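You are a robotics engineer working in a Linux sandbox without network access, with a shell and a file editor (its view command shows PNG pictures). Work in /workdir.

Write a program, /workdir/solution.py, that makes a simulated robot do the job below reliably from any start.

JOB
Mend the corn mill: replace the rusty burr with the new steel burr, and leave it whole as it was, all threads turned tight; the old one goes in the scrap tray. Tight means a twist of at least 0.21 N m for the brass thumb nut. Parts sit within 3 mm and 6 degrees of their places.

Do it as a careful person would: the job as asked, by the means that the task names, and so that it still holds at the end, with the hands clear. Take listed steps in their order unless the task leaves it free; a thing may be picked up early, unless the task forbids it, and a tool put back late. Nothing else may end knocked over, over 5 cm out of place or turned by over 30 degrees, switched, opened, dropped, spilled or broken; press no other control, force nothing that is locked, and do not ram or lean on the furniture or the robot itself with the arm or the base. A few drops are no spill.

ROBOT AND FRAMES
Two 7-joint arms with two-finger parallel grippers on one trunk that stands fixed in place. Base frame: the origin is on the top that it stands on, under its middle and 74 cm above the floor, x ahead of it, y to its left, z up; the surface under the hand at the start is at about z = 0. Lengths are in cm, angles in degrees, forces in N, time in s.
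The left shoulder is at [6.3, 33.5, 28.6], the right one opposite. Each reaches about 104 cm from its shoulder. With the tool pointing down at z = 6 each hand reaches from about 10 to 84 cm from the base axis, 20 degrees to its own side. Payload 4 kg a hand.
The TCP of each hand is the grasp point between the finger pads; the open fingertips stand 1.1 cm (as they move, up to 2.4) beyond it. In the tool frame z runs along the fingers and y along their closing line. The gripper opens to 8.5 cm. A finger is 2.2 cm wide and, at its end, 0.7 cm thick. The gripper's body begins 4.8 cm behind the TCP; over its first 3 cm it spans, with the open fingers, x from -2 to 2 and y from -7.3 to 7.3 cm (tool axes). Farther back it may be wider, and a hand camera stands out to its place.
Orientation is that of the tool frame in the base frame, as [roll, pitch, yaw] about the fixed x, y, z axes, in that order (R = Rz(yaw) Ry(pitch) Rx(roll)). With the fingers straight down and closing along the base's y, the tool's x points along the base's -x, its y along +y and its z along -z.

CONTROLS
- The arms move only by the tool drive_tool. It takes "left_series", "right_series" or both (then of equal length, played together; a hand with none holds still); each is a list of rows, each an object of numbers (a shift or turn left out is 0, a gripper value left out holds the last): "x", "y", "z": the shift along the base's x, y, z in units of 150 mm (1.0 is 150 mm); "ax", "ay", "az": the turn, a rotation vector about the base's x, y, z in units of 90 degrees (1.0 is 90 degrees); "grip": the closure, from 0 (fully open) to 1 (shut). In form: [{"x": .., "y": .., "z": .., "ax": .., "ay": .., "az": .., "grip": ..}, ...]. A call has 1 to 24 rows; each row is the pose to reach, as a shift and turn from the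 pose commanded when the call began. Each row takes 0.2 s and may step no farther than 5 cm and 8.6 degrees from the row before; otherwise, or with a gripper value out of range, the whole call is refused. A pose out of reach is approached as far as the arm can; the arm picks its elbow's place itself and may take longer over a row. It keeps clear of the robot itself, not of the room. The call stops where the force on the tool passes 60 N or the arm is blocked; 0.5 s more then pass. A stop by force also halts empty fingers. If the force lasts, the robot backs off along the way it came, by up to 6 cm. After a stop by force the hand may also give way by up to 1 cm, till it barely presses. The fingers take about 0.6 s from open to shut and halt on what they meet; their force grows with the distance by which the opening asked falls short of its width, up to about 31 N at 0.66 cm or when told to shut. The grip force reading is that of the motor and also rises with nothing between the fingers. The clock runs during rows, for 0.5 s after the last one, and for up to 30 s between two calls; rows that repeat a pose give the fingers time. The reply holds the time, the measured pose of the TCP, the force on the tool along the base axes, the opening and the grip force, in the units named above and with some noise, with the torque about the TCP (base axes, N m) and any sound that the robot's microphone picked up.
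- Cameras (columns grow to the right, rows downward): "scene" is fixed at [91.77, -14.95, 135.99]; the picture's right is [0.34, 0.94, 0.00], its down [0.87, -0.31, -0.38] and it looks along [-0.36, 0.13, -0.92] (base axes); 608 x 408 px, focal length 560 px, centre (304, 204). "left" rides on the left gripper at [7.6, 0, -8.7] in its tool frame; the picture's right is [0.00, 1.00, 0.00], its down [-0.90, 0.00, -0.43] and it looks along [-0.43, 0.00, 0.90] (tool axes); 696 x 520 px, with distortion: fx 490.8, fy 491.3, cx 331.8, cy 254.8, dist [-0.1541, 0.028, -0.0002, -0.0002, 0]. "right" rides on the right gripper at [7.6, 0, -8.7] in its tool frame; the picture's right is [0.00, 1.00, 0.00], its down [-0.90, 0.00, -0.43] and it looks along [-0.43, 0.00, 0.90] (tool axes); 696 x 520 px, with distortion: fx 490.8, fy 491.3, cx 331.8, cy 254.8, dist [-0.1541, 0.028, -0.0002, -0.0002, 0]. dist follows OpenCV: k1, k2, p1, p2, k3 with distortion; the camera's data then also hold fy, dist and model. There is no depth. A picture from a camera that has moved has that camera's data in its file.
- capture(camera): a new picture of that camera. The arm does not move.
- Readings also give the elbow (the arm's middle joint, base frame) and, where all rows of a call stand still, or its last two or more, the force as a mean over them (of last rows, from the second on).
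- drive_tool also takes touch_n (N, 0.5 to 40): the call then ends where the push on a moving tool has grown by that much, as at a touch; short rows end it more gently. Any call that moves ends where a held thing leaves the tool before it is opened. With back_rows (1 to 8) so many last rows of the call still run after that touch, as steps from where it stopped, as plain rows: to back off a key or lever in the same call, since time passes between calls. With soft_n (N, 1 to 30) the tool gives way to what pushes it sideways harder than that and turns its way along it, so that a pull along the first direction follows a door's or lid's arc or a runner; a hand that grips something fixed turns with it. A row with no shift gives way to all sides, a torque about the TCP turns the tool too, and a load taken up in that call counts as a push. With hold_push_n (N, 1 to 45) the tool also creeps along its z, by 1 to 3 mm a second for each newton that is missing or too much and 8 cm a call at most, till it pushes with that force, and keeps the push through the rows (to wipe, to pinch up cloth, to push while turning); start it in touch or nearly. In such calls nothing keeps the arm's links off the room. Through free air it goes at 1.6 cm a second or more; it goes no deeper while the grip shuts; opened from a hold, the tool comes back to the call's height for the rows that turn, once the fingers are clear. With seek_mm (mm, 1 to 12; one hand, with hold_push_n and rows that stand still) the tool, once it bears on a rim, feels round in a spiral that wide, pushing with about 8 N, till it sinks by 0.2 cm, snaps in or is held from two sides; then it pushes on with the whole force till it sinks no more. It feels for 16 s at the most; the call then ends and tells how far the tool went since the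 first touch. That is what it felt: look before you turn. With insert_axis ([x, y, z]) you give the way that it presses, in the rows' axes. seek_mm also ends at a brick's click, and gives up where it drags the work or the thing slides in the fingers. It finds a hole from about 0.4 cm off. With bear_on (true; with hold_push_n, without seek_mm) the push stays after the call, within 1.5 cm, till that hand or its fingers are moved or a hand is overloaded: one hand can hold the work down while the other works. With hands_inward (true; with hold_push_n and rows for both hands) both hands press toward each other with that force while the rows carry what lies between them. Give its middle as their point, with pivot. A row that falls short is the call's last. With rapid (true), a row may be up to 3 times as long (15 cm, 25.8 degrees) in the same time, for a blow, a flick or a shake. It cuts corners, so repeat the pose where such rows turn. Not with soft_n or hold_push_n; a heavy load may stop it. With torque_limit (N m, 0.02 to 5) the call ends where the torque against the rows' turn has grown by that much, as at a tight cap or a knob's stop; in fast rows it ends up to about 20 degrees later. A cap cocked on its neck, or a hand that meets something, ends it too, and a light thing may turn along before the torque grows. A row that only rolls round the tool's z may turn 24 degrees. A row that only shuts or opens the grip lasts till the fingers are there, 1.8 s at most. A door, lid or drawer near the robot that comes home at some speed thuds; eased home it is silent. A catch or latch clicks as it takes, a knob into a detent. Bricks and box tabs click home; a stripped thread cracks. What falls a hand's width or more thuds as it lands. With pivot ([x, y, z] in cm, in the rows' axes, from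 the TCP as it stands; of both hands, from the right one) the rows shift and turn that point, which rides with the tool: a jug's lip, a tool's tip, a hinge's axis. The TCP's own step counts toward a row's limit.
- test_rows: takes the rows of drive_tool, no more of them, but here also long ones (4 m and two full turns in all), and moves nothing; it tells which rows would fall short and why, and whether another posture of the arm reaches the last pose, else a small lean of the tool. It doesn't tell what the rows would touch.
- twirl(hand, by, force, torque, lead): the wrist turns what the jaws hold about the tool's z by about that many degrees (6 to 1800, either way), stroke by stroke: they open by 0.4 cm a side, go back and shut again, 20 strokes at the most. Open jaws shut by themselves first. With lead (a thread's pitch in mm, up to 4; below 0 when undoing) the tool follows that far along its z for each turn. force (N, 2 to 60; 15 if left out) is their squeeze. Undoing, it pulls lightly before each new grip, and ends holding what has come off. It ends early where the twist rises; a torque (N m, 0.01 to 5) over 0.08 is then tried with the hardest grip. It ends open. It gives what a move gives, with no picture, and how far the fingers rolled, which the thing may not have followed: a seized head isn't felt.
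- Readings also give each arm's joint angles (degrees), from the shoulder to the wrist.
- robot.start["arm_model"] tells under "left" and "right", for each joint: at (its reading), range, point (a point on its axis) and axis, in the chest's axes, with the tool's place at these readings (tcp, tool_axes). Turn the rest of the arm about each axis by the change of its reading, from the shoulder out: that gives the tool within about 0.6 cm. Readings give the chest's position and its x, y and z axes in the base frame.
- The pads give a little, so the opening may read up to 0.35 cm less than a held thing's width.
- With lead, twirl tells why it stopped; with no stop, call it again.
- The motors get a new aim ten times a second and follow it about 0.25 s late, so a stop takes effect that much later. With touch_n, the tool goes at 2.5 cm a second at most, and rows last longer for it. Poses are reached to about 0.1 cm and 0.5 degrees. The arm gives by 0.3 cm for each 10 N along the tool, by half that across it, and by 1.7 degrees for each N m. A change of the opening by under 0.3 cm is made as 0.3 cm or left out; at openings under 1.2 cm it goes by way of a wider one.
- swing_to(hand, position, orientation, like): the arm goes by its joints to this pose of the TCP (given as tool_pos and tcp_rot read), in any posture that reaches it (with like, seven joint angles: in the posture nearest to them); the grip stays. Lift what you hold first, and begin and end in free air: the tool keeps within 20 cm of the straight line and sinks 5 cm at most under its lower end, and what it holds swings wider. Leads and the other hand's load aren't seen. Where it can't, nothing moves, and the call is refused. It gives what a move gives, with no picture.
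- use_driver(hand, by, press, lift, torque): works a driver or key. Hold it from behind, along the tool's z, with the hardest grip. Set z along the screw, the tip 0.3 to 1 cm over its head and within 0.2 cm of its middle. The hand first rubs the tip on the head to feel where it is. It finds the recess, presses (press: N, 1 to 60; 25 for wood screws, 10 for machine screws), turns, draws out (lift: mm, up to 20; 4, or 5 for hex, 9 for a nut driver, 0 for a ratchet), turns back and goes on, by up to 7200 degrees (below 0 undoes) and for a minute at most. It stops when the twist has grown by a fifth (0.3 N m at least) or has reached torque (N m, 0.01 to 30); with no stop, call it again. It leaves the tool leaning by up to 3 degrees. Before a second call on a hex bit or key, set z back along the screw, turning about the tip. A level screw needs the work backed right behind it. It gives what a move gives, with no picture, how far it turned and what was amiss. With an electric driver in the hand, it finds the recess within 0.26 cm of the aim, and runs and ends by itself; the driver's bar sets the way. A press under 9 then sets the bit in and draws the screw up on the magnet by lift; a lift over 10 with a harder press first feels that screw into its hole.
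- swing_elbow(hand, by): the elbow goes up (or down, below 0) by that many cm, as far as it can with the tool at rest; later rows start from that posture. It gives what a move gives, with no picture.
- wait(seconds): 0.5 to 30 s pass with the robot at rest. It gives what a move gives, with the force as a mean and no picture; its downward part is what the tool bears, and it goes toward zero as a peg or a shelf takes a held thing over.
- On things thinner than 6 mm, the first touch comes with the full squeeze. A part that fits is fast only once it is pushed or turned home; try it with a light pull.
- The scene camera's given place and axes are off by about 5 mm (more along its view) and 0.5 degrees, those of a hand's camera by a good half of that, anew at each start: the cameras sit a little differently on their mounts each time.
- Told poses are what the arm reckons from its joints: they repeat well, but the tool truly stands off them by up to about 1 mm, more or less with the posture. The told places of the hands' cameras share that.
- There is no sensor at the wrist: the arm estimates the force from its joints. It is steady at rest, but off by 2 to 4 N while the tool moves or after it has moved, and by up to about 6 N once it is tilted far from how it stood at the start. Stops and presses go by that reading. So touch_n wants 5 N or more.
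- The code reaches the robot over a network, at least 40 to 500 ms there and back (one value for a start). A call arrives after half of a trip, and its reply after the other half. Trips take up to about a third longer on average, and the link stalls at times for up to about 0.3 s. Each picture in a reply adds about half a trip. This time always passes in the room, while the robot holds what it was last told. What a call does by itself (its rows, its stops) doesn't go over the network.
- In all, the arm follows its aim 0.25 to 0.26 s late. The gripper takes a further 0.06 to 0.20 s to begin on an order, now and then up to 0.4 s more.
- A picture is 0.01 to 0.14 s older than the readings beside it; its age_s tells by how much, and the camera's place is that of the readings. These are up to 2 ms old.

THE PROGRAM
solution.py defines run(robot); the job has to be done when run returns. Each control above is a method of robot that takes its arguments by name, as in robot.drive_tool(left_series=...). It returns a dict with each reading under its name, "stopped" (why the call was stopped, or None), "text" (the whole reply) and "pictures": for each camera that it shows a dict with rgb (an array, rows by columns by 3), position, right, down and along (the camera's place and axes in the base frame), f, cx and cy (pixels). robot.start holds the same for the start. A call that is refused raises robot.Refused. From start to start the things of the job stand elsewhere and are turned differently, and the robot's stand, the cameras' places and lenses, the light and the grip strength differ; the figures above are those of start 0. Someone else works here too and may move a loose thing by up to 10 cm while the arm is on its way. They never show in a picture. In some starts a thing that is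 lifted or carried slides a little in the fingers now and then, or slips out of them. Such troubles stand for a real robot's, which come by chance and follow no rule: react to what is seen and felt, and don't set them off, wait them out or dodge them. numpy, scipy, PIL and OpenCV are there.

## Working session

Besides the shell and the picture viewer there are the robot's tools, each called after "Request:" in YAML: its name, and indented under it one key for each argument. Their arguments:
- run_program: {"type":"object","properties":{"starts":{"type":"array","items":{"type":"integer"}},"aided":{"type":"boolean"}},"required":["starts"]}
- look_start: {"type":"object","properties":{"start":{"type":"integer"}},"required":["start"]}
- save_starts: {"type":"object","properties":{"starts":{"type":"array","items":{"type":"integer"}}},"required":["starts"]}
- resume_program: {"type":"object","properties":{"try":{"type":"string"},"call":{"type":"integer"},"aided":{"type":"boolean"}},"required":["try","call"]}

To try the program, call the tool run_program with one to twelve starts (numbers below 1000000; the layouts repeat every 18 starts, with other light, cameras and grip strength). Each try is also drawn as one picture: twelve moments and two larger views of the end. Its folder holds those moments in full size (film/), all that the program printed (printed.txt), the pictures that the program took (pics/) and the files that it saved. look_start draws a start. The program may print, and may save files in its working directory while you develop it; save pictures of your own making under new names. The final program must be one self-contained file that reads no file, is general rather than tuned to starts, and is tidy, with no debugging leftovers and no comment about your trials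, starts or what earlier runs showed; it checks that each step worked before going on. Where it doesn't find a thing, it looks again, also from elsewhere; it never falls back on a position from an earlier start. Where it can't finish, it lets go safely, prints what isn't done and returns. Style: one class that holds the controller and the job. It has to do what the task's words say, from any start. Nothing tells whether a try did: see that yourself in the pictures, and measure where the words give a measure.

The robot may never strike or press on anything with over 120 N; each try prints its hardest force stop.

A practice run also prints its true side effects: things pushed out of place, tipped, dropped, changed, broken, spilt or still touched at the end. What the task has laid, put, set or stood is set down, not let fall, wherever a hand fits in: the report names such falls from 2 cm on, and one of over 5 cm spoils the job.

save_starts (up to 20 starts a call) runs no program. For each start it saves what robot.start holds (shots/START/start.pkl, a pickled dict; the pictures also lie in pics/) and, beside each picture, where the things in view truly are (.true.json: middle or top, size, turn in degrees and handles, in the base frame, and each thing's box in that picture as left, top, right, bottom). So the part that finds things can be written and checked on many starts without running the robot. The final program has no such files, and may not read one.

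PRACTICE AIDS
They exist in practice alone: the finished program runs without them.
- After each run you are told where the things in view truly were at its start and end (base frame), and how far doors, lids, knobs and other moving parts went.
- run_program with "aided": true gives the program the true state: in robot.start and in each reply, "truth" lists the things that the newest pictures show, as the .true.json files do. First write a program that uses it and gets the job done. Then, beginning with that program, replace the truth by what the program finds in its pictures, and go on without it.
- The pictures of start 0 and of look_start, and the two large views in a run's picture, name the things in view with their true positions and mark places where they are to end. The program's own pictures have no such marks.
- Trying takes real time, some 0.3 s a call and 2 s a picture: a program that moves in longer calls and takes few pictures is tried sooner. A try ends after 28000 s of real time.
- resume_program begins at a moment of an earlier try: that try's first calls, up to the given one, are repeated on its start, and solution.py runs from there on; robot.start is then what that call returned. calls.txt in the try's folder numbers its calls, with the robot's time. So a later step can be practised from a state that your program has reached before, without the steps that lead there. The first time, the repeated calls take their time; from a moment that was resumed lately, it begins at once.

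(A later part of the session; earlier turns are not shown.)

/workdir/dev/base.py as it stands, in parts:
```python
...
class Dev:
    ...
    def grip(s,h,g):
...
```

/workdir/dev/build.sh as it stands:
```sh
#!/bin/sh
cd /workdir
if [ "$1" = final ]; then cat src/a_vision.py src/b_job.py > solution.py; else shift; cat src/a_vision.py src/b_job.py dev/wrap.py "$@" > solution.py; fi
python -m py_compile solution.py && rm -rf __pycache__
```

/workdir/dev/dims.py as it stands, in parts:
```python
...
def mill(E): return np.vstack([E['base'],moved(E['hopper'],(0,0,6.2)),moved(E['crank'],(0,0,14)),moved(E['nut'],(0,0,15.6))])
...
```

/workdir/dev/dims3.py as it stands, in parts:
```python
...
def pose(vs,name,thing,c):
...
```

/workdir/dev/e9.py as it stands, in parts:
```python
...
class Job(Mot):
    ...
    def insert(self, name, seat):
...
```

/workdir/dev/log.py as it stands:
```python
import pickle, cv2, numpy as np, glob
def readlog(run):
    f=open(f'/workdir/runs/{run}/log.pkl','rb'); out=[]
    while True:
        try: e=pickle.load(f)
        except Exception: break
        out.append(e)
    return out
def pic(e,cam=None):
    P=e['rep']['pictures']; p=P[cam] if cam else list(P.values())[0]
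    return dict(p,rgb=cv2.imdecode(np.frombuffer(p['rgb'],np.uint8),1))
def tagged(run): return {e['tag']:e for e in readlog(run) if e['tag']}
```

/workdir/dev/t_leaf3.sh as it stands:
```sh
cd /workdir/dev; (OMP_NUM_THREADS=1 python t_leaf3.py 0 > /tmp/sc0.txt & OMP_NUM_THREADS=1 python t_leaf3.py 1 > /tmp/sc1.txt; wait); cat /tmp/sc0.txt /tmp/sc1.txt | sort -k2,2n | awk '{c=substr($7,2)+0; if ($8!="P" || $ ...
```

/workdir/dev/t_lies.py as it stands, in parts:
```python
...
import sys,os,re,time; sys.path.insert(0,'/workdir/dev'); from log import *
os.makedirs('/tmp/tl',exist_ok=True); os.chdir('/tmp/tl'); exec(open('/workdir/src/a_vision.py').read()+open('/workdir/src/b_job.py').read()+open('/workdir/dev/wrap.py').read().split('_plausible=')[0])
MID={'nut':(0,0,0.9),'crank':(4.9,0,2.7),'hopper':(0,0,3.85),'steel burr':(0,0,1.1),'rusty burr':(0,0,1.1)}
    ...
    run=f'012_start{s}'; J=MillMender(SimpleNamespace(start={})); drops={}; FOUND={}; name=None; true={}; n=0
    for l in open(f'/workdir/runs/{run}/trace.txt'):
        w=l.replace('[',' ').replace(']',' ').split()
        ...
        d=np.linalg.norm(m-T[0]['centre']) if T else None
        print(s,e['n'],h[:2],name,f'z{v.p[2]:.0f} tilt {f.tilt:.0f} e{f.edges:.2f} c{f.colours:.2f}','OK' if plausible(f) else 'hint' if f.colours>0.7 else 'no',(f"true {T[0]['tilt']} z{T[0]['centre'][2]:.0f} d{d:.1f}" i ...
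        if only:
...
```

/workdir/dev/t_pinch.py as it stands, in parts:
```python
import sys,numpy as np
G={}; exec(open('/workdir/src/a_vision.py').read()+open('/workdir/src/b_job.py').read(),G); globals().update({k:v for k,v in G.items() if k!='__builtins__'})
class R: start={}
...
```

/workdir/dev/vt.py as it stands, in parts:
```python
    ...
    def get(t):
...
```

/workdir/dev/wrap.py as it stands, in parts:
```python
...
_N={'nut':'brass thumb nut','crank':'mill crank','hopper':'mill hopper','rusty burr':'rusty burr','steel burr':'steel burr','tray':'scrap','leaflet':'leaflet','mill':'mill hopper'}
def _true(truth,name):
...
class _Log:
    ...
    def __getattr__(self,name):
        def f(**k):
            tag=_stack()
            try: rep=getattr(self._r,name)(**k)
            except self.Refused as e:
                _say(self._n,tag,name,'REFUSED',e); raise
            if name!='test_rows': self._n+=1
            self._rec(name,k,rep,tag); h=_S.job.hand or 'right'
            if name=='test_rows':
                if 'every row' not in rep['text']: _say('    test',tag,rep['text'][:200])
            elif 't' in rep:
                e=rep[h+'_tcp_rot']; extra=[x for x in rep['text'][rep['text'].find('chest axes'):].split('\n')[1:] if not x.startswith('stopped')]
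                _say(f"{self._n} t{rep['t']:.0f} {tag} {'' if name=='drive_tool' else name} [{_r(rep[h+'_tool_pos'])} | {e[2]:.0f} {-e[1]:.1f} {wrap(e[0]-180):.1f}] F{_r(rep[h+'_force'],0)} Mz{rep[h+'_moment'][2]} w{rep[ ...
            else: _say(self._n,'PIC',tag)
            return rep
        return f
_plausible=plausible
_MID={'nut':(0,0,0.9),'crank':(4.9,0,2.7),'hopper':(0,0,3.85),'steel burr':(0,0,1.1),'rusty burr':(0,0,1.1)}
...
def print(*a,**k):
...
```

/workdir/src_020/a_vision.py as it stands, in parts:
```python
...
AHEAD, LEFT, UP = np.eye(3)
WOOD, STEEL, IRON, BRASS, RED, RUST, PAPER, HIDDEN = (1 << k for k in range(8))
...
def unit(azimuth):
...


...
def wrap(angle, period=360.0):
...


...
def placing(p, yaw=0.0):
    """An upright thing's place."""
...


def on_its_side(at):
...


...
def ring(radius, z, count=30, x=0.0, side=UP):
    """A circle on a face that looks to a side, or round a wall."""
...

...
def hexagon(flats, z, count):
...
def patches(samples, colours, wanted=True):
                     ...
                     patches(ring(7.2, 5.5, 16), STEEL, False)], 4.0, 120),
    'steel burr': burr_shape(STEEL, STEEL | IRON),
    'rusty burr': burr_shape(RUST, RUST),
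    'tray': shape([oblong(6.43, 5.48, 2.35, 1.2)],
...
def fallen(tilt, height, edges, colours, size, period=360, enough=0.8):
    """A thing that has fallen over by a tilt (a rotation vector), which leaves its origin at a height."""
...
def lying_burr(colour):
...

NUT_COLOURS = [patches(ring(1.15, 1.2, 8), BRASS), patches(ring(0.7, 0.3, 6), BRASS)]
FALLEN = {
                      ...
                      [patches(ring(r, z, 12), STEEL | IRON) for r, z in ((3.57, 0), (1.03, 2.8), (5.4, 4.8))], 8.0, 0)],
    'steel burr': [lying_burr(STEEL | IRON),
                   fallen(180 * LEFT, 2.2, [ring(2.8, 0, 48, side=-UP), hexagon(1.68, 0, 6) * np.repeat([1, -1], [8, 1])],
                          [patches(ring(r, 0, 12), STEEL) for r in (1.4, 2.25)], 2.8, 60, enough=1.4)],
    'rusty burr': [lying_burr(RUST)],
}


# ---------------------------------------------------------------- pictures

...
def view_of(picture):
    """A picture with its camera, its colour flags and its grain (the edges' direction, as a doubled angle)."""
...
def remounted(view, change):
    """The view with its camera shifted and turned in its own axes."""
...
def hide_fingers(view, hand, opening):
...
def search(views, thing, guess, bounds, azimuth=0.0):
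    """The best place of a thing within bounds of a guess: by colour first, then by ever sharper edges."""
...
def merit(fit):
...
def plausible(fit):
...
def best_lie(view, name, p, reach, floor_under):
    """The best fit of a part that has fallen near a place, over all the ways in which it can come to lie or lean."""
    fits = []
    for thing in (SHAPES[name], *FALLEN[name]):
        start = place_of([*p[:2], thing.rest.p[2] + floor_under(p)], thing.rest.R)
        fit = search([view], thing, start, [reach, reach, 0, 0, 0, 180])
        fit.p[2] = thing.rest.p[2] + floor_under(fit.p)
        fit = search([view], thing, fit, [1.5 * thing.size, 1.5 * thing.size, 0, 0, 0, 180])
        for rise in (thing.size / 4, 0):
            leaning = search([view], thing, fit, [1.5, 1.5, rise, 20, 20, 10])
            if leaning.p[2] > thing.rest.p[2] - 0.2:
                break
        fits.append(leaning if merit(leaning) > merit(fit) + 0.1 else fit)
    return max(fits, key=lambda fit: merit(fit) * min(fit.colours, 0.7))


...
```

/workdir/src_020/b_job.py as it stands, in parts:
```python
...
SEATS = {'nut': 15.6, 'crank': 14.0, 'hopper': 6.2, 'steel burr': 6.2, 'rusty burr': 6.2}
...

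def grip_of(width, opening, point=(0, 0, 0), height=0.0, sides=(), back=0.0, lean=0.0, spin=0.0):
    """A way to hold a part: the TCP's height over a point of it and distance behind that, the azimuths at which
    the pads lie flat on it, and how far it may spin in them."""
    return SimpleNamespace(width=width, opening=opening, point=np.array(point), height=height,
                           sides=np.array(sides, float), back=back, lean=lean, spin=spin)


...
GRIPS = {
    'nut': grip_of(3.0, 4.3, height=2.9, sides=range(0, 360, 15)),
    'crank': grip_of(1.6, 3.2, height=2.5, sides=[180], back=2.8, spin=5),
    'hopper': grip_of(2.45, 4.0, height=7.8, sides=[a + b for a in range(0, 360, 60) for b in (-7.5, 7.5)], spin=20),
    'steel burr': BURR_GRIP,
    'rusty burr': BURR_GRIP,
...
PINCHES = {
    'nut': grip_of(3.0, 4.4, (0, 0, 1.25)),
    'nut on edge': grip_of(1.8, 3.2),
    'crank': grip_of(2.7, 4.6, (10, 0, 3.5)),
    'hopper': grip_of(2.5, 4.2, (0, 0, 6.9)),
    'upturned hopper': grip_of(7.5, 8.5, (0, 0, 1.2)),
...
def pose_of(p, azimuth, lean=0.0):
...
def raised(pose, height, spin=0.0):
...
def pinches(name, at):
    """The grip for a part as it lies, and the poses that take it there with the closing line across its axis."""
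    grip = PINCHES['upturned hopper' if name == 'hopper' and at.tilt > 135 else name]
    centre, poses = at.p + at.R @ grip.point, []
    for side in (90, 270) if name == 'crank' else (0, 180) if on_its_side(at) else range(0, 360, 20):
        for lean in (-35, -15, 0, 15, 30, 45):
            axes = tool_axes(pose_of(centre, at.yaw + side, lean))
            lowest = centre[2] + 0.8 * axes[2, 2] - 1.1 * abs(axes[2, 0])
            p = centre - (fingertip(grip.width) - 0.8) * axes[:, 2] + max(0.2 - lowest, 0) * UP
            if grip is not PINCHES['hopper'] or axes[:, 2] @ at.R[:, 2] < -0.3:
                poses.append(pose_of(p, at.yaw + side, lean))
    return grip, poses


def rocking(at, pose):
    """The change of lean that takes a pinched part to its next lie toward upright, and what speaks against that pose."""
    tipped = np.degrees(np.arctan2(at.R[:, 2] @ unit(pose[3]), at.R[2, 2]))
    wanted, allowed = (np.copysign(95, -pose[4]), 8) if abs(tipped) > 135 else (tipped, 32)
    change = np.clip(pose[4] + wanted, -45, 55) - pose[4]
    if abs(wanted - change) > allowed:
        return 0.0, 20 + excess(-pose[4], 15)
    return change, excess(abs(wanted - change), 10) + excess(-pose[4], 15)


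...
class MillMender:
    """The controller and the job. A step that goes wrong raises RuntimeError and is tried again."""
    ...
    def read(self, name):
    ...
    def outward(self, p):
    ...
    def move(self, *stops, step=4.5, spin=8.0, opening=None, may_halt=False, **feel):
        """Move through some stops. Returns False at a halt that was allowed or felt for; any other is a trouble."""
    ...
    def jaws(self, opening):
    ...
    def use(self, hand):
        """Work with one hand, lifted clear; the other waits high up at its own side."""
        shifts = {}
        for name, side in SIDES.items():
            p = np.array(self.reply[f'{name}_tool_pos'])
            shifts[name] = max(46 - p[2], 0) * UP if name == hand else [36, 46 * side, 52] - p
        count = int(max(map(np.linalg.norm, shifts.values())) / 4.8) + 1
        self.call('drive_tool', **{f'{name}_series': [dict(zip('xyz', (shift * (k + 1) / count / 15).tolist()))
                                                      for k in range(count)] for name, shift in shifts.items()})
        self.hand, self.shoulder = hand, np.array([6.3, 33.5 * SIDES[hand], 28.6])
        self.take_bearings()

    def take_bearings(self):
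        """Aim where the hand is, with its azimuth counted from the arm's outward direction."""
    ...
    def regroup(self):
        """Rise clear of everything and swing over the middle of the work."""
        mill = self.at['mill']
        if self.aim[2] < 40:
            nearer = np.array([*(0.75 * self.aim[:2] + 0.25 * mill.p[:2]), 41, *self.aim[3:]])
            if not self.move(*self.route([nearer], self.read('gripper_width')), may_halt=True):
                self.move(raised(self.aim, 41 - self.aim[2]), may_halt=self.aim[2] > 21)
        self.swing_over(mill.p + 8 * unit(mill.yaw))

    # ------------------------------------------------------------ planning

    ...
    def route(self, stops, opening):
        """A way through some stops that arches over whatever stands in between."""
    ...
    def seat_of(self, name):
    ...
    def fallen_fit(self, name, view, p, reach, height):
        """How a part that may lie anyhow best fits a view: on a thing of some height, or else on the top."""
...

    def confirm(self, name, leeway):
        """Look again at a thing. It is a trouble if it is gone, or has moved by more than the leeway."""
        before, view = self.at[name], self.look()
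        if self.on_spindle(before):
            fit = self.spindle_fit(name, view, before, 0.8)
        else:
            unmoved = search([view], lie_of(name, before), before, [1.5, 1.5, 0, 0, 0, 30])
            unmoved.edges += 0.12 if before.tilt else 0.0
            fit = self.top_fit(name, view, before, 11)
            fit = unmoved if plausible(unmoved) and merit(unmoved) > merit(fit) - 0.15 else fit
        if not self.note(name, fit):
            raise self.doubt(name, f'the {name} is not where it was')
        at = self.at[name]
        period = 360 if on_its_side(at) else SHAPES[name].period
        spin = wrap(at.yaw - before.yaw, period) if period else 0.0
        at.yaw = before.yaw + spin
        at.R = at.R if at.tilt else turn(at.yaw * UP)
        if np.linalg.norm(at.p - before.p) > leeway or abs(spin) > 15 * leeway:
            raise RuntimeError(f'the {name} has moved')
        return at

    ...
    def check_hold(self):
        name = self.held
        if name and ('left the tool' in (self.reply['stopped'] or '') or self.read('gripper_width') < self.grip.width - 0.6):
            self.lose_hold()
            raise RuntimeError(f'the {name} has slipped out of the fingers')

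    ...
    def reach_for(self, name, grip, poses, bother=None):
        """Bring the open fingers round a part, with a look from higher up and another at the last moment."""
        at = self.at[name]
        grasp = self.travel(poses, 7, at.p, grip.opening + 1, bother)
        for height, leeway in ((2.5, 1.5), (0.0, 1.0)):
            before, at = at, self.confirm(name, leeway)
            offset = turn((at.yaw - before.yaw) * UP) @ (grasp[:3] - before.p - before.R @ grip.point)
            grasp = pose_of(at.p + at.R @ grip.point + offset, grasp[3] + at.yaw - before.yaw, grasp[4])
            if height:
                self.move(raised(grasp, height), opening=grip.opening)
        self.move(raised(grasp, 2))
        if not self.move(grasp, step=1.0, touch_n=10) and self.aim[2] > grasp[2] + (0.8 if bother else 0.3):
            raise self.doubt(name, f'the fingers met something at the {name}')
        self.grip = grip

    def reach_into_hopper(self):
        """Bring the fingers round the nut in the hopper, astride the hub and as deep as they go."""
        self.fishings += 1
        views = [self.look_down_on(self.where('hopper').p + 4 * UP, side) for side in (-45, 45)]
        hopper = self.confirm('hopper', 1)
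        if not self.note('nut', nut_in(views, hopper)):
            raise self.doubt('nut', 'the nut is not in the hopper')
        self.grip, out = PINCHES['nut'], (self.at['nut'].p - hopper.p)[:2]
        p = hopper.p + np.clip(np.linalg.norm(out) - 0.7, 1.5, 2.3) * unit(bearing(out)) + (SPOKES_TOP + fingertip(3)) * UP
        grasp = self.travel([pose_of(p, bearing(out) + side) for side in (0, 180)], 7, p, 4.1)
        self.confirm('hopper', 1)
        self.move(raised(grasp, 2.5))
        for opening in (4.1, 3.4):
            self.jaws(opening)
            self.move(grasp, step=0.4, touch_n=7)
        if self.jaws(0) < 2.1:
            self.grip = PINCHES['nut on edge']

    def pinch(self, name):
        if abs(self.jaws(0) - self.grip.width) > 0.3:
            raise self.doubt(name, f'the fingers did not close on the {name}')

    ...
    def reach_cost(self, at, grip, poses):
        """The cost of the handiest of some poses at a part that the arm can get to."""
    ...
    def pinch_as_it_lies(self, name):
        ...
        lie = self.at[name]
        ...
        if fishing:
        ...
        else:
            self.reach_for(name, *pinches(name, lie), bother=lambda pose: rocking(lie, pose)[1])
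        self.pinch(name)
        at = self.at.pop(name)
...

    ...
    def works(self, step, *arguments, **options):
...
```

View /workdir/view/a.png

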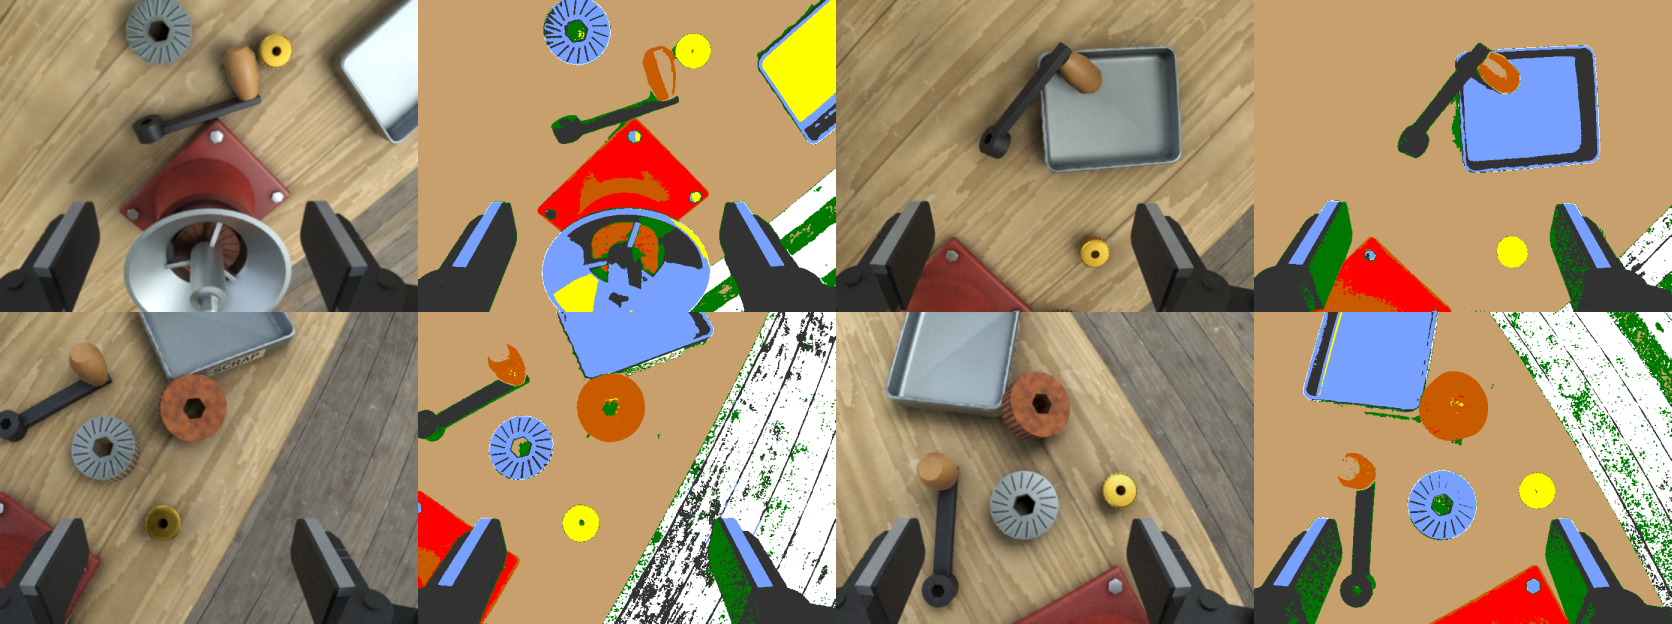

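```bash
cd /workdir && python - <<'EOF'
a=open('src/a_vision.py').read()
def repa(x,y):
    global a
    assert a.count(x)==1,(a.count(x),x)
    a=a.replace(x,y)
repa("""NUT_COLOURS = [""","""def plain_burr(colour, tilt):
    \"\"\"A burr with its plain face up.\"\"\"
    z, side = (0, -UP) if tilt else (2.2, UP)
    edges = np.vstack([ring(2.8, z, 48), hexagon(1.68, z, 6)])
    edges[:, 6:] = side
    return fallen(tilt * LEFT, 2.2 - z, [edges], [patches(ring(r, z, 12), colour) for r in (1.4, 2.25)], 2.8, 60, enough=1.4)


NUT_COLOURS = [""")
repa("""    'steel burr': [lying_burr(STEEL | IRON),
                   fallen(180 * LEFT, 2.2, [ring(2.8, 0, 48, side=-UP), hexagon(1.68, 0, 6) * np.repeat([1, -1], [8, 1])],
                          [patches(ring(r, 0, 12), STEEL) for r in (1.4, 2.25)], 2.8, 60, enough=1.4)],
    'rusty burr': [lying_burr(RUST)],
""","""    'steel burr': [lying_burr(STEEL | IRON), plain_burr(STEEL, 180)],
    'rusty burr': [lying_burr(RUST), plain_burr(RUST, 0)],      # scrap stands as well on either face
""")
repa("""        for rise in (thing.size / 4, 0):
            leaning = search([view], thing, fit, [1.5, 1.5, rise, 20, 20, 10])
""","""        for rise, tilt in ((1.5, 30), (0, 20)):
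            leaning = search([view], thing, fit, [1.5, 1.5, min(rise, thing.size / 2), tilt, tilt, 10])
""")
open('src/a_vision.py','w').write(a)
b=open('src/b_job.py').read()
def rep(x,y):
    global b
    assert b.count(x)==1,(b.count(x),x)
    b=b.replace(x,y)
rep('''def grip_of(width, opening, point=(0, 0, 0), height=0.0, sides=(), back=0.0, lean=0.0, spin=0.0):
    """A way to hold a part: the TCP's height over a point of it and distance behind that, the azimuths at which
    the pads lie flat on it, and how far it may spin in them."""
    return SimpleNamespace(width=width, opening=opening, point=np.array(point), height=height,
                           sides=np.array(sides, float), back=back, lean=lean, spin=spin)
''','''def grip_of(width, opening, point=(0, 0, 0), height=0.0, sides=(), back=0.0, lean=0.0, spin=0.0, edgewise=None):
    """A way to hold a part: the TCP's height over a point of it and distance behind that, the azimuths at which
    the pads lie flat on it, how far it may spin in them, and its width if it may be caught edgewise."""
    return SimpleNamespace(width=width, opening=opening, point=np.array(point), height=height,
                           sides=np.array(sides, float), back=back, lean=lean, spin=spin, thinnest=edgewise or width)
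''')
rep("""    'nut': grip_of(3.0, 4.4, (0, 0, 1.25)),
    'nut on edge': grip_of(1.8, 3.2),
    'crank': grip_of(2.7, 4.6, (10, 0, 3.5)),
""","""    'nut': grip_of(3.0, 4.4, (0, 0, 1.25), edgewise=1.8),
    'crank': grip_of(2.7, 4.6, (10, 0, 3.5)),
    'crank arm': grip_of(1.6, 3.4, (3.8, 0, 0.36), edgewise=0.73),
""")
rep("""    for side in (90, 270) if name == 'crank' else (0, 180) if on_its_side(at) else range(0, 360, 20):
""","""    for side in {'crank': (90, 270), 'crank arm': (0, 180)}.get(name, range(0, 360, 180 if on_its_side(at) else 20)):
""")
rep("""    if abs(wanted - change) > allowed:
""","""    if abs(wanted - change) > allowed or abs(at.R[:, 2] @ unit(pose[3] + 90)) > 0.7:
""")
rep("""        if self.jaws(0) < 2.1:
            self.grip = PINCHES['nut on edge']
""","")
rep("""        if abs(self.jaws(0) - self.grip.width) > 0.3:
""","""        if not self.grip.thinnest - 0.3 <= self.jaws(0) <= self.grip.width + 0.3:
""")
rep("""self.read('gripper_width') < self.grip.width - 0.6):""","""self.read('gripper_width') < self.grip.thinnest - 0.6):""")
rep("""            self.reach_for(name, *pinches(name, lie), bother=lambda pose: rocking(lie, pose)[1])
""","""            by_arm = name == 'crank' and self.reach_cost(lie, *pinches(name, lie)) == np.inf
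            self.reach_for(name, *pinches('crank arm' if by_arm else name, lie), bother=lambda pose: rocking(lie, pose)[1])
""")
rep('''    def confirm(self, name, leeway):
        """Look again at a thing. It is a trouble if it is gone, or has moved by more than the leeway."""
''','''    def confirm(self, name, leeway, roughly=False):
        """Look again at a thing. It is a trouble if it is gone, or has moved by more than the leeway."""
''')
rep("""            fit = unmoved if plausible(unmoved) and merit(unmoved) > merit(fit) - 0.15 else fit
""","""            fit = unmoved if plausible(unmoved) and merit(unmoved) > merit(fit) - 0.15 else fit
            if roughly and not plausible(fit) and max(unmoved.edges, unmoved.colours) > 0.4:
                return before
""")
rep("""            before, at = at, self.confirm(name, leeway)
""","""            before, at = at, self.confirm(name, leeway, roughly=grip is not GRIPS[name])
""")
rep("""> grasp[2] + (0.8 if bother else 0.3):""","""> grasp[2] + (0.3 if grip is GRIPS[name] else 0.8):""")
rep("""            nearer = np.array([*(0.75 * self.aim[:2] + 0.25 * mill.p[:2]), 41, *self.aim[3:]])
            if not self.move(*self.route([nearer], self.read('gripper_width')), may_halt=True):
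""","""            nearer = np.array([*(0.75 * self.aim[:2] + 0.25 * mill.p[:2]), 41, *self.aim[3:]])
            upright = pose_of([*self.aim[:2], max(self.aim[2], 20)], self.aim[3])
            ways = [self.route(stops, self.read('gripper_width'))
                    for stops in ([nearer], [upright, pose_of(nearer[:3], nearer[3])], [upright, raised(upright, 41 - upright[2])])]
            if not self.move(*next(filter(self.reachable, ways), ways[0]), may_halt=True):
""")
open('src/b_job.py','w').write(b)
EOF
cat > dev/t_lies2.py <<'EOF'
"""replay best_lie on the pictures taken by where/glimpse in the given runs, with a source folder"""
import sys,os,re,time; sys.path.insert(0,'/workdir/dev'); from log import *
src=sys.argv[1]
os.makedirs('/tmp/tl',exist_ok=True); os.chdir('/tmp/tl'); exec(open(f'/workdir/{src}/a_vision.py').read()+open(f'/workdir/{src}/b_job.py').read()+open('/workdir/dev/wrap.py').read().split('_plausible=')[0])
MID={'nut':(0,0,0.9),'crank':(4.9,0,2.7),'hopper':(0,0,3.85),'steel burr':(0,0,1.1),'rusty burr':(0,0,1.1)}
for s in sys.argv[2:]:
    run,_,only=s.partition(':'); J=MillMender(SimpleNamespace(start={})); cnt={}
    for l in open(f'/workdir/runs/{run}/trace.txt'):
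        w=l.replace('[',' ').replace(']',' ').split()
        if w and w[0]=='fit' and ' NO' not in l and w[1] in('mill','leaflet','tray'): J.at[w[1]]=placing([float(w[2]),float(w[3]),0],float(w[6]))
    last=None; known={}
    for e in readlog(run):
        r=e['rep']
        if 't' in r: last=r
        if not(r.get('pictures') and e['name']=='capture'): continue
        h=list(r['pictures'])[0]
        if h=='scene': continue
        J.hand=h
        for t in r.get('truth') or []: known[t['name']]=t
        if 'glimpse.look_down_on' not in e['tag'] or only and str(e['n']) not in only.split(','): continue
        name=e['tag'].split(':')[1].replace('_',' '); T=[t for t in r.get('truth') or [] if t['name']==_N[name]]
        key=(name,tuple(np.round(T[0]['centre'])) if T else None); cnt[key]=cnt.get(key,0)+1
        if cnt[key]>3: continue
        v=remounted(view_of(pic(e)),e['mount']); hide_fingers(v,SimpleNamespace(p=np.array(last[h+'_tool_pos']),R=Rotation.from_euler('xyz',last[h+'_tcp_rot'],degrees=True).as_matrix()),last[h+'_gripper_width'])
        for o in SEATS:
            t=_true(list(known.values()),o); J.at.pop(o,None)
            if t is not None and o!=name and t.tilt<15 and t.p[2]>-1: J.at[o]=placing(t.p,t.yaw)
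        H=Rotation.from_euler('xyz',last[h+'_tcp_rot'],degrees=True).as_matrix(); c=np.array(last[h+'_tool_pos'])+18*H[:,2]
        if c[2]>6: continue
        t0=time.time(); f=J.fallen_fit(name,v,c,10,0); m=f.p+f.R@MID[name]
        d=np.linalg.norm(m-T[0]['centre']) if T else None
        tt=T[0]['tilt'] if T else 0
        if name=='rusty burr': tt=min(tt,180-tt)
        print(run[-3:],e['n'],name,f'tilt {f.tilt:.0f} e{f.edges:.2f} c{f.colours:.2f}','OK' if plausible(f) else 'no',(f"true {tt} d{d:.1f}" if T else f'unseen {m.round(0)}'),'FALSE' if plausible(f) and (d is None or d>1.0 or abs(f.tilt-tt)>15) else '',flush=True)
EOF
R=$(ls runs | grep ^021_); (python dev/t_lies2.py src $R > /tmp/new.txt 2>&1 &) ; timeout 570 python dev/t_lies2.py src_020 $R > /tmp/old.txt 2>&1; sleep 5; wc -l /tmp/old.txt /tmp/new.txt
```

```text
  101 /tmp/old.txt
  101 /tmp/new.txt
  202 total
```

```bash
cd /workdir && paste /tmp/old.txt <(cut -d' ' -f3- /tmp/new.txt | sed 's/^[a-z ]*tilt/tilt/') | awk -F'\t' '{a=$1; sub(/^[^t]*(nut|crank|hopper|burr) /,"",a); split(a,x,"tilt"); split($2,y,"tilt"); n=split($1,z,"tilt"); if (z[n]!=y[2] || $0~/FALSE| no /) print}'; for f in old new; do echo $f ok $(grep -c " OK " /tmp/$f.txt) false $(grep -c FALSE /tmp/$f.txt); done
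```

```text
100 91 crank tilt 0 e0.88 c0.73 OK true 0 d8.6 FALSE	tilt 0 e0.88 c0.73 OK true 0 d8.6 FALSE
100 109 hopper tilt 68 e0.12 c1.00 no true 67 d20.1 	tilt 68 e0.12 c1.00 no true 67 d20.1 
100 121 hopper tilt 65 e0.59 c0.85 OK true 67 d0.2 	tilt 68 e0.46 c0.83 OK true 67 d0.3 
103 96 crank tilt 0 e0.00 c0.18 no unseen [-28.  18.   3.] 	tilt 0 e0.00 c0.18 no unseen [-28.  18.   3.] 
103 113 crank tilt 82 e0.30 c0.77 no unseen [-5.  4.  2.] 	tilt 82 e0.30 c0.77 no unseen [-5.  4.  2.] 
103 200 rusty burr tilt 0 e0.52 c1.00 OK unseen [ 9. -8.  1.] FALSE	tilt 0 e0.67 c1.00 OK unseen [ 9. -8.  1.] FALSE
t89 59 nut tilt 162 e0.64 c1.00 OK true 147 d0.7 FALSE	tilt 154 e0.82 c1.00 OK true 147 d0.5 
t89 118 nut tilt 159 e0.72 c1.00 OK true 158 d0.4 	tilt 158 e0.76 c1.00 OK true 158 d0.3 
t89 131 nut tilt 180 e0.60 c1.00 OK true 161 d0.6 FALSE	tilt 180 e0.60 c1.00 OK true 161 d0.6 FALSE
t89 200 rusty burr tilt 0 e0.51 c1.00 OK true 0 d0.0 	tilt 0 e0.64 c1.00 OK true 0 d0.0 
t90 111 crank tilt 88 e0.44 c0.92 OK true 98 d0.4 	tilt 92 e0.50 c1.00 OK true 98 d0.1 
t91 93 crank tilt 82 e0.34 c0.91 no true 125 d1.2 	tilt 82 e0.34 c0.91 no true 125 d1.2 
t91 97 crank tilt 82 e0.33 c1.00 no true 125 d0.4 	tilt 20 e0.41 c1.00 OK true 125 d2.0 FALSE
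t91 226 steel burr tilt 180 e0.70 c1.00 OK unseen [ 54. -30.   1.] FALSE	tilt 180 e0.70 c1.00 OK unseen [ 54. -30.   1.] FALSE
t91 235 steel burr tilt 180 e0.63 c1.00 OK unseen [ 54. -30.   1.] FALSE	tilt 180 e0.63 c1.00 OK unseen [ 54. -30.   1.] FALSE
t91 244 steel burr tilt 180 e0.60 c1.00 OK unseen [ 54. -30.   1.] FALSE	tilt 180 e0.60 c1.00 OK unseen [ 54. -30.   1.] FALSE
t92 173 rusty burr tilt 0 e0.47 c1.00 OK true 11 d0.5 	tilt 0 e0.59 c1.00 OK true 11 d0.5 
t92 180 rusty burr tilt 0 e0.47 c1.00 OK true 11 d0.5 	tilt 0 e0.60 c1.00 OK true 11 d0.5 
t92 187 rusty burr tilt 0 e0.47 c1.00 OK true 11 d0.5 	tilt 0 e0.58 c1.00 OK true 11 d0.5 
t93 124 hopper tilt 0 e0.10 c0.00 no true 67 d112.0 	tilt 0 e0.10 c0.00 no true 67 d112.0 
t93 132 hopper tilt 68 e0.16 c0.86 no true 67 d116.4 	tilt 68 e0.16 c0.86 no true 67 d116.4 
t93 143 hopper tilt 68 e0.22 c0.75 no true 67 d134.5 	tilt 68 e0.22 c0.75 no true 67 d134.5 
t93 147 hopper tilt 0 e0.06 c0.00 no true 67 d104.6 	tilt 0 e0.06 c0.00 no true 67 d104.6 
t94 92 crank tilt 78 e0.60 c0.92 OK true 78 d0.2 	tilt 78 e0.61 c0.92 OK true 78 d0.2 
t94 249 steel burr tilt 90 e0.21 c0.81 no true 90 d14.2 	tilt 90 e0.21 c0.81 no true 90 d14.2 
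t94 253 steel burr tilt 90 e0.71 c1.00 OK true 90 d0.2 	tilt 90 e0.75 c1.00 OK true 90 d0.1 
t94 270 steel burr tilt 180 e0.68 c1.00 OK unseen [ 38. -34.   1.] FALSE	tilt 180 e0.68 c1.00 OK unseen [ 38. -34.   1.] FALSE
t94 286 steel burr tilt 90 e0.64 c1.00 OK true 90 d0.1 	tilt 91 e0.75 c1.00 OK true 90 d0.2 
t95 60 nut tilt 0 e0.19 c0.00 no true 90 d254.2 	tilt 0 e0.19 c0.00 no true 90 d254.2 
t95 109 crank tilt 82 e0.46 c1.00 OK true 90 d0.3 	tilt 93 e0.61 c0.88 OK true 90 d0.7 
t95 125 crank tilt 89 e0.56 c0.92 OK true 90 d0.1 	tilt 89 e0.55 c0.96 OK true 90 d0.1 
t95 247 steel burr tilt 90 e0.22 c0.94 no true 90 d307.7 	tilt 90 e0.22 c0.94 no true 90 d307.7 
t95 251 steel burr tilt 90 e0.23 c1.00 no true 90 d307.4 	tilt 90 e0.23 c1.00 no true 90 d307.4 
t95 254 steel burr tilt 90 e0.18 c0.75 no true 90 d304.8 	tilt 90 e0.18 c0.75 no true 90 d304.8 
t96 59 nut tilt 0 e0.30 c0.82 no true 47 d0.6 	tilt 44 e0.83 c0.83 OK true 47 d0.7 
t96 63 nut tilt 59 e0.45 c1.00 OK true 47 d0.7 	tilt 50 e0.73 c1.00 OK true 47 d0.8 
t97 92 crank tilt 90 e0.54 c0.88 OK true 90 d0.5 	tilt 90 e0.53 c0.88 OK true 90 d0.1 
t97 160 rusty burr tilt 0 e0.19 c1.00 no true 28 d1.3 	tilt 13 e0.31 c1.00 no true 28 d0.3 
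t97 164 rusty burr tilt 0 e0.27 c0.81 no true 28 d1.2 	tilt 21 e0.53 c1.00 OK true 28 d0.2 
t97 167 rusty burr tilt 90 e0.35 c0.94 no true 28 d0.7 	tilt 24 e0.47 c0.94 OK true 28 d0.9 
old ok 83 false 8
new ok 87 false 8
```

```bash
cd /workdir && sed -n 60,72p runs/021_start88/calls.txt | cut -c1-150; cat > dev/x_regroup.py <<'EOF'

def run(robot):
    _S.job=J=MillMender(_Log(robot)); J.hand='left'; J.shoulder=np.array([6.3,33.5,28.6]); J.take_bearings()
    J.at['mill']=placing((17,-7,0),90); J.at['leaflet']=placing((-13.7,-0.3,0),96)
    for n in('crank','hopper','rusty burr'): J.at[n]=J.seat_of(n)
    print(J.works(J.regroup))
EOF
sh dev/build.sh dev dev/x_regroup.py
```

```text
60 132.5 s drive_tool
61 132.6 s test_rows
62 135.8 s drive_tool
63 136.8 s drive_tool
64 136.9 s capture
65 142.0 s test_rows
66 142.1 s test_rows
67 142.2 s test_rows
68 142.3 s test_rows
69 144.7 s drive_tool
70 144.8 s capture
71 146.7 s test_rows
72 150.4 s drive_tool
```

```bash
cd /workdir && sed -n 76,86p runs/021_start88/calls.txt | cut -c1-150
```

```text
76 153.5 s drive_tool
77 154.9 s drive_tool
78 156.6 s drive_tool
79 157.6 s drive_tool
80 158.0 s test_rows
81 160.4 s drive_tool
82 161.2 s drive_tool
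83 163.5 s drive_tool
84 163.9 s test_rows
85 164.7 s drive_tool
86 165.5 s drive_tool
```

Request:
resume_program:
  try: "runs/021_start88"
  call: 79
  aided: true

```text
start 88: the program ran to its end; ended at 161 s after 6 calls; force stops 0; side effects: cm nut is still touched; picture: runs/022_start88/film.png
truly, at the start (base frame, cm): steel burr middle [24.5, 6.1, 1.1], turned 136.0 degrees; mill hopper middle [17.0, -7.0, 10.0], turned 90.0 degrees; mill crank middle [17.0, -2.1, 16.7], turned 90.0 degrees; brass thumb nut middle [17.0, -7.0, 16.5], turned 90.0 degrees; rusty burr middle [17.0, -7.0, 7.3], turned 90.0 degrees; scrap top [13.1, 18.6, 0.4], turned 91.0 degrees; scrap tray middle [13.1, 18.6, 1.3], turned 91.0 degrees
truly, at the end (base frame, cm): steel burr middle [24.5, 6.1, 1.1], turned 136.0 degrees; mill hopper middle [17.0, -7.0, 10.0], turned 90.0 degrees; mill crank middle [16.9, -2.0, 16.4], turned 91.0 degrees; brass thumb nut middle [-1.6, -25.4, 25.1], turned -4.0 degrees; rusty burr middle [17.0, -7.0, 7.3], turned 90.0 degrees; scrap top [13.1, 18.6, 0.4], turned 91.0 degrees; leaflet middle [-23.3, -1.3, 13.3], turned 96.0 degrees
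t161 Trouble: it found no way there; nothing moved
t161 False
```

```bash
cd /workdir && cut -c1-420 runs/022_start88/trace.txt; python - <<'EOF'
import sys; sys.path.insert(0,'dev')
from log import *
for e in readlog('022_start88'):
    if e['name']=='test_rows': print(e['rep']['text'][:600]); print()
EOF
```

```text
    test regroup.reachable left hand would fall short: row 2 (row 2: the arm would meet the robot's body; short by 14.8 cm and 0.0 degrees; no clear posture reaches the last pose from here; it does with the tool turned by [5.0,
    test regroup.reachable left hand would fall short: row 2, 3 (row 2: the arm would meet the other arm; short by 4.3 cm and 15.0 degrees; another posture of the arm reaches the last pose)
    test regroup.reachable left hand would fall short: row 2, 3 (row 2: the arm would meet the other arm; short by 4.3 cm and 14.0 degrees; no clear posture reaches the last pose from here; it does with the tool turned by [-14.
1 t160 regroup.move  [-2.12 -24.56 26.72 | -60 44.9 -0.2] F-2 0 -0 Mz0.21 w3.08 J73 50 -78 99 94 88 -110 e56  
2 t161 regroup.move  [-2.13 -24.59 26.77 | -60 44.9 -0.2] F-2 1 -0 Mz0.08 w3.08 J73 50 -78 99 94 88 -110 e56  
2 regroup.swing_over swing_to REFUSED it found no way there; nothing moved
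!!! Trouble: it found no way there; nothing moved
!!! False
left hand would fall short: row 2 (row 2: the arm would meet the robot's body; short by 14.8 cm and 0.0 degrees; no clear posture reaches the last pose from here; it does with the tool turned by [5.0, -9.0, 11.0] degrees about the base axes)

left hand would fall short: row 2, 3 (row 2: the arm would meet the other arm; short by 4.3 cm and 15.0 degrees; another posture of the arm reaches the last pose)

left hand would fall short: row 2, 3 (row 2: the arm would meet the other arm; short by 4.3 cm and 14.0 degrees; no clear posture reaches the last pose from here; it does with the tool turned by [-14.0, 4.0, 0.0] degrees about the base axes)
```

View /workdir/runs/022_start88/film.png

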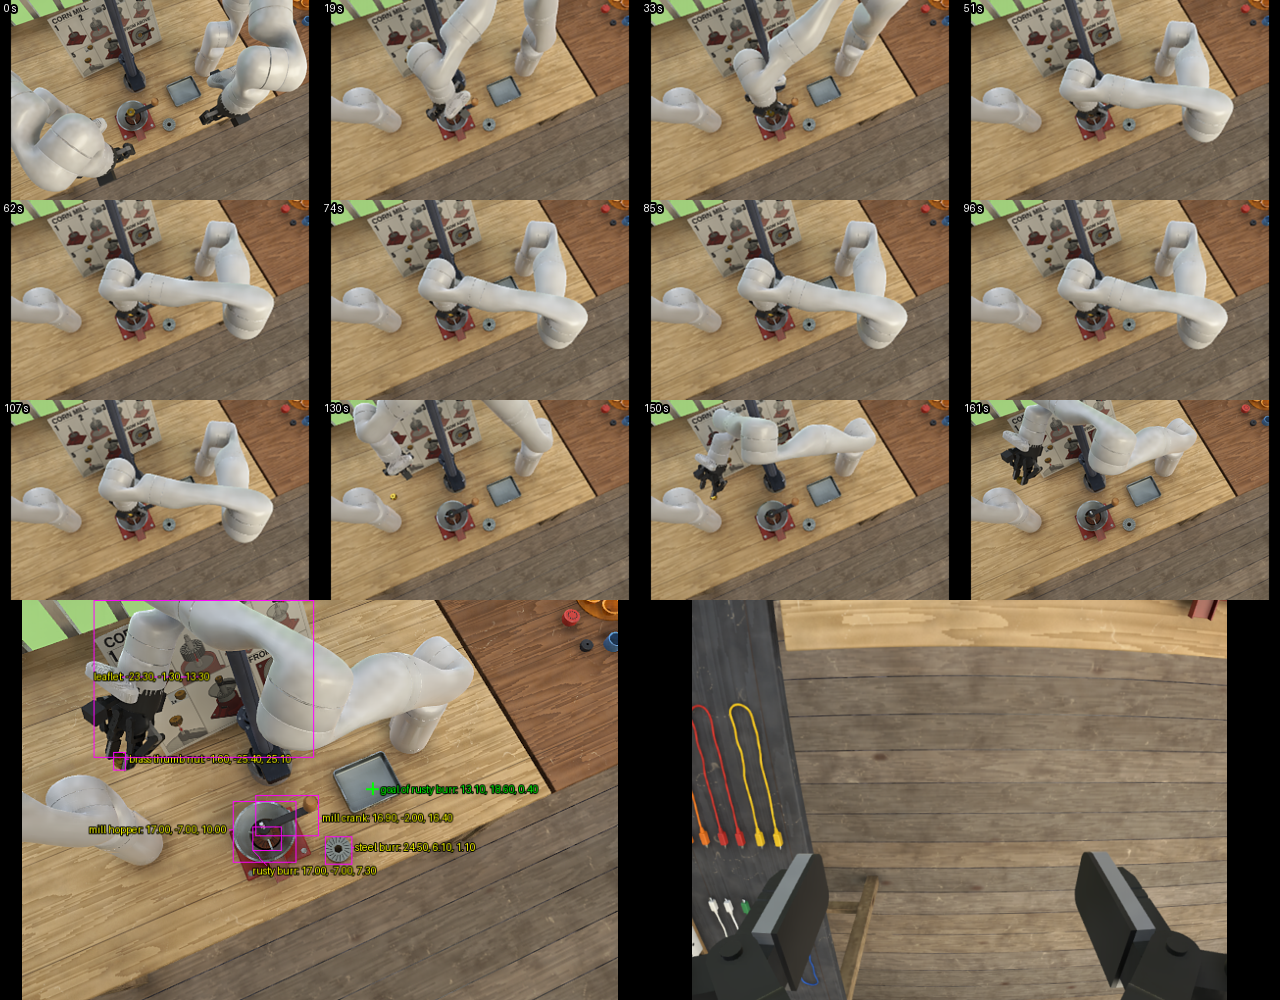

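```bash
cd /workdir && python - <<'EOF'
b=open('src/b_job.py').read()
x=b[b.index("            nearer = np.array([*(0.75"):b.index("                self.move(raised(self.aim, 41 - self.aim[2]), may_halt")]
y="""            nearer = np.array([*(0.75 * self.aim[:2] + 0.25 * mill.p[:2]), 41, *self.aim[3:]])
            drawn_in = pose_of([*(0.8 * self.aim[:2] + 0.2 * self.shoulder[:2]), 41], self.outward(self.aim))
            ways = [self.route([stop], self.read('gripper_width')) for stop in (nearer, drawn_in)]
            if not self.move(*next(filter(self.reachable, ways), ways[0]), may_halt=True):
"""
b=b.replace(x,y); open('src/b_job.py','w').write(b)
EOF
sh dev/build.sh dev dev/x_regroup.py
```

```text
(no output)
```

Request:
resume_program:
  try: "runs/021_start88"
  call: 79
  aided: true

```text
start 88: the program ran to its end; ended at 165 s after 4 calls; force stops 0; side effects: cm nut is still touched; picture: runs/023_start88/film.png
truly, at the start (base frame, cm): steel burr middle [24.5, 6.1, 1.1], turned 136.0 degrees; mill hopper middle [17.0, -7.0, 10.0], turned 90.0 degrees; mill crank middle [17.0, -2.1, 16.7], turned 90.0 degrees; brass thumb nut middle [17.0, -7.0, 16.5], turned 90.0 degrees; rusty burr middle [17.0, -7.0, 7.3], turned 90.0 degrees; scrap top [13.1, 18.6, 0.4], turned 91.0 degrees; scrap tray middle [13.1, 18.6, 1.3], turned 91.0 degrees
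truly, at the end (base frame, cm): steel burr middle [24.5, 6.1, 1.1], turned 136.0 degrees; mill hopper middle [17.0, -7.0, 10.0], turned 90.0 degrees; mill crank middle [16.9, -2.0, 16.4], turned 91.0 degrees; brass thumb nut middle [17.1, 0.8, 44.2], turned -14.0 degrees; rusty burr middle [17.0, -7.0, 7.3], turned 90.0 degrees; scrap top [13.1, 18.6, 0.4], turned 91.0 degrees
t165 True
```

```bash
cd /workdir && cut -c1-320 runs/023_start88/trace.txt
```

```text
    test regroup.reachable left hand would fall short: row 2 (row 2: the arm would meet the robot's body; short by 14.8 cm and 0.0 degrees; no clear posture reaches the last pose from here; it does with the tool turned by [5.0,
1 t160 regroup.move  [-2.82 -15.11 41.06 | -101 0.3 0.1] F-1 -0 -2 Mz0.11 w3.08 J71 40 -76 54 41 109 -26 e61  
2 t165 regroup.swing_over swing_to [17.01 1.05 46.02 | -72 24.8 0.1] F-2 0 -0 Mz0.11 w3.08 J68 -14 -2 95 -2 74 3 e69  
!!! True
```

```bash
cd /workdir && cp -r src src_024 && sh dev/build.sh dev && timeout 280 python dev/dry.py 2 | tail -3; sh dev/build.sh dev dev/x_nut.py
```

```text
Traceback (most recent call last):
  File "/workdir/dev/dry.py", line 60, in <module>
    G['run'](R())
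    ~~~~~~~~^^^^^
  File "solution.py", line 1601, in run
    _S.job=J=MillMender(_Log(robot)); J.run(); _after(J); print(f'cpu {_tm.process_time():.0f}')
                                      ~~~~~^^
  File "solution.py", line 1519, in run
    self.attempt(*step)
    ~~~~~~~~~~~~^^^^^^^
  File "solution.py", line 1504, in attempt
    if self.works(*step):
       ~~~~~~~~~~^^^^^^^
  File "solution.py", line 1496, in works
    step(*arguments, **options)
    ~~~~^^^^^^^^^^^^^^^^^^^^^^^
  File "solution.py", line 1423, in install
    self.take(name)
    ~~~~~~~~~^^^^^^
  File "solution.py", line 1210, in take
    self.set_right(name)
    ~~~~~~~~~~~~~~^^^^^^
  File "solution.py", line 1201, in set_right
    if not self.awkward(name):
           ~~~~~~~~~~~~^^^^^^
  File "solution.py", line 1137, in awkward
    at, grip = self.where(name), GRIPS[name]
               ~~~~~~~~~~^^^^^^
  File "solution.py", line 1007, in where
    if (name in SEATS and self.spy_on_parts(name, view, last) or self.glimpse(name, view, p, 25)
                                                                 ~~~~~~~~~~~~^^^^^^^^^^^^^^^^^^^
  File "solution.py", line 975, in glimpse
    fit = self.fallen_fit(name, view, p, reach, height)
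  File "solution.py", line 958, in fallen_fit
    return best_lie(top_only(view, bodies), name, p, reach, self.floor_under)
                    ~~~~~~~~^^^^^^^^^^^^^^
  File "solution.py", line 312, in top_only
    hide(view, points)
    ~~~~^^^^^^^^^^^^^^
  File "solution.py", line 289, in hide
    cv2.fillConvexPoly(view.labels, cv2.convexHull(np.round(project(view, points)).astype(np.int32)), HIDDEN)
                                    ~~~~~~~~~~~~~~^^^^^^^^^^^^^^^^^^^^^^^^^^^^^^^^^^^^^^^^^^^^^^^^^^
cv2.error: OpenCV(4.12.0) /io/opencv/modules/imgproc/src/convhull.cpp:143: error: (-215:Assertion failed) total >= 0 && (depth == CV_32F || depth == CV_32S) in function 'convexHull'
```

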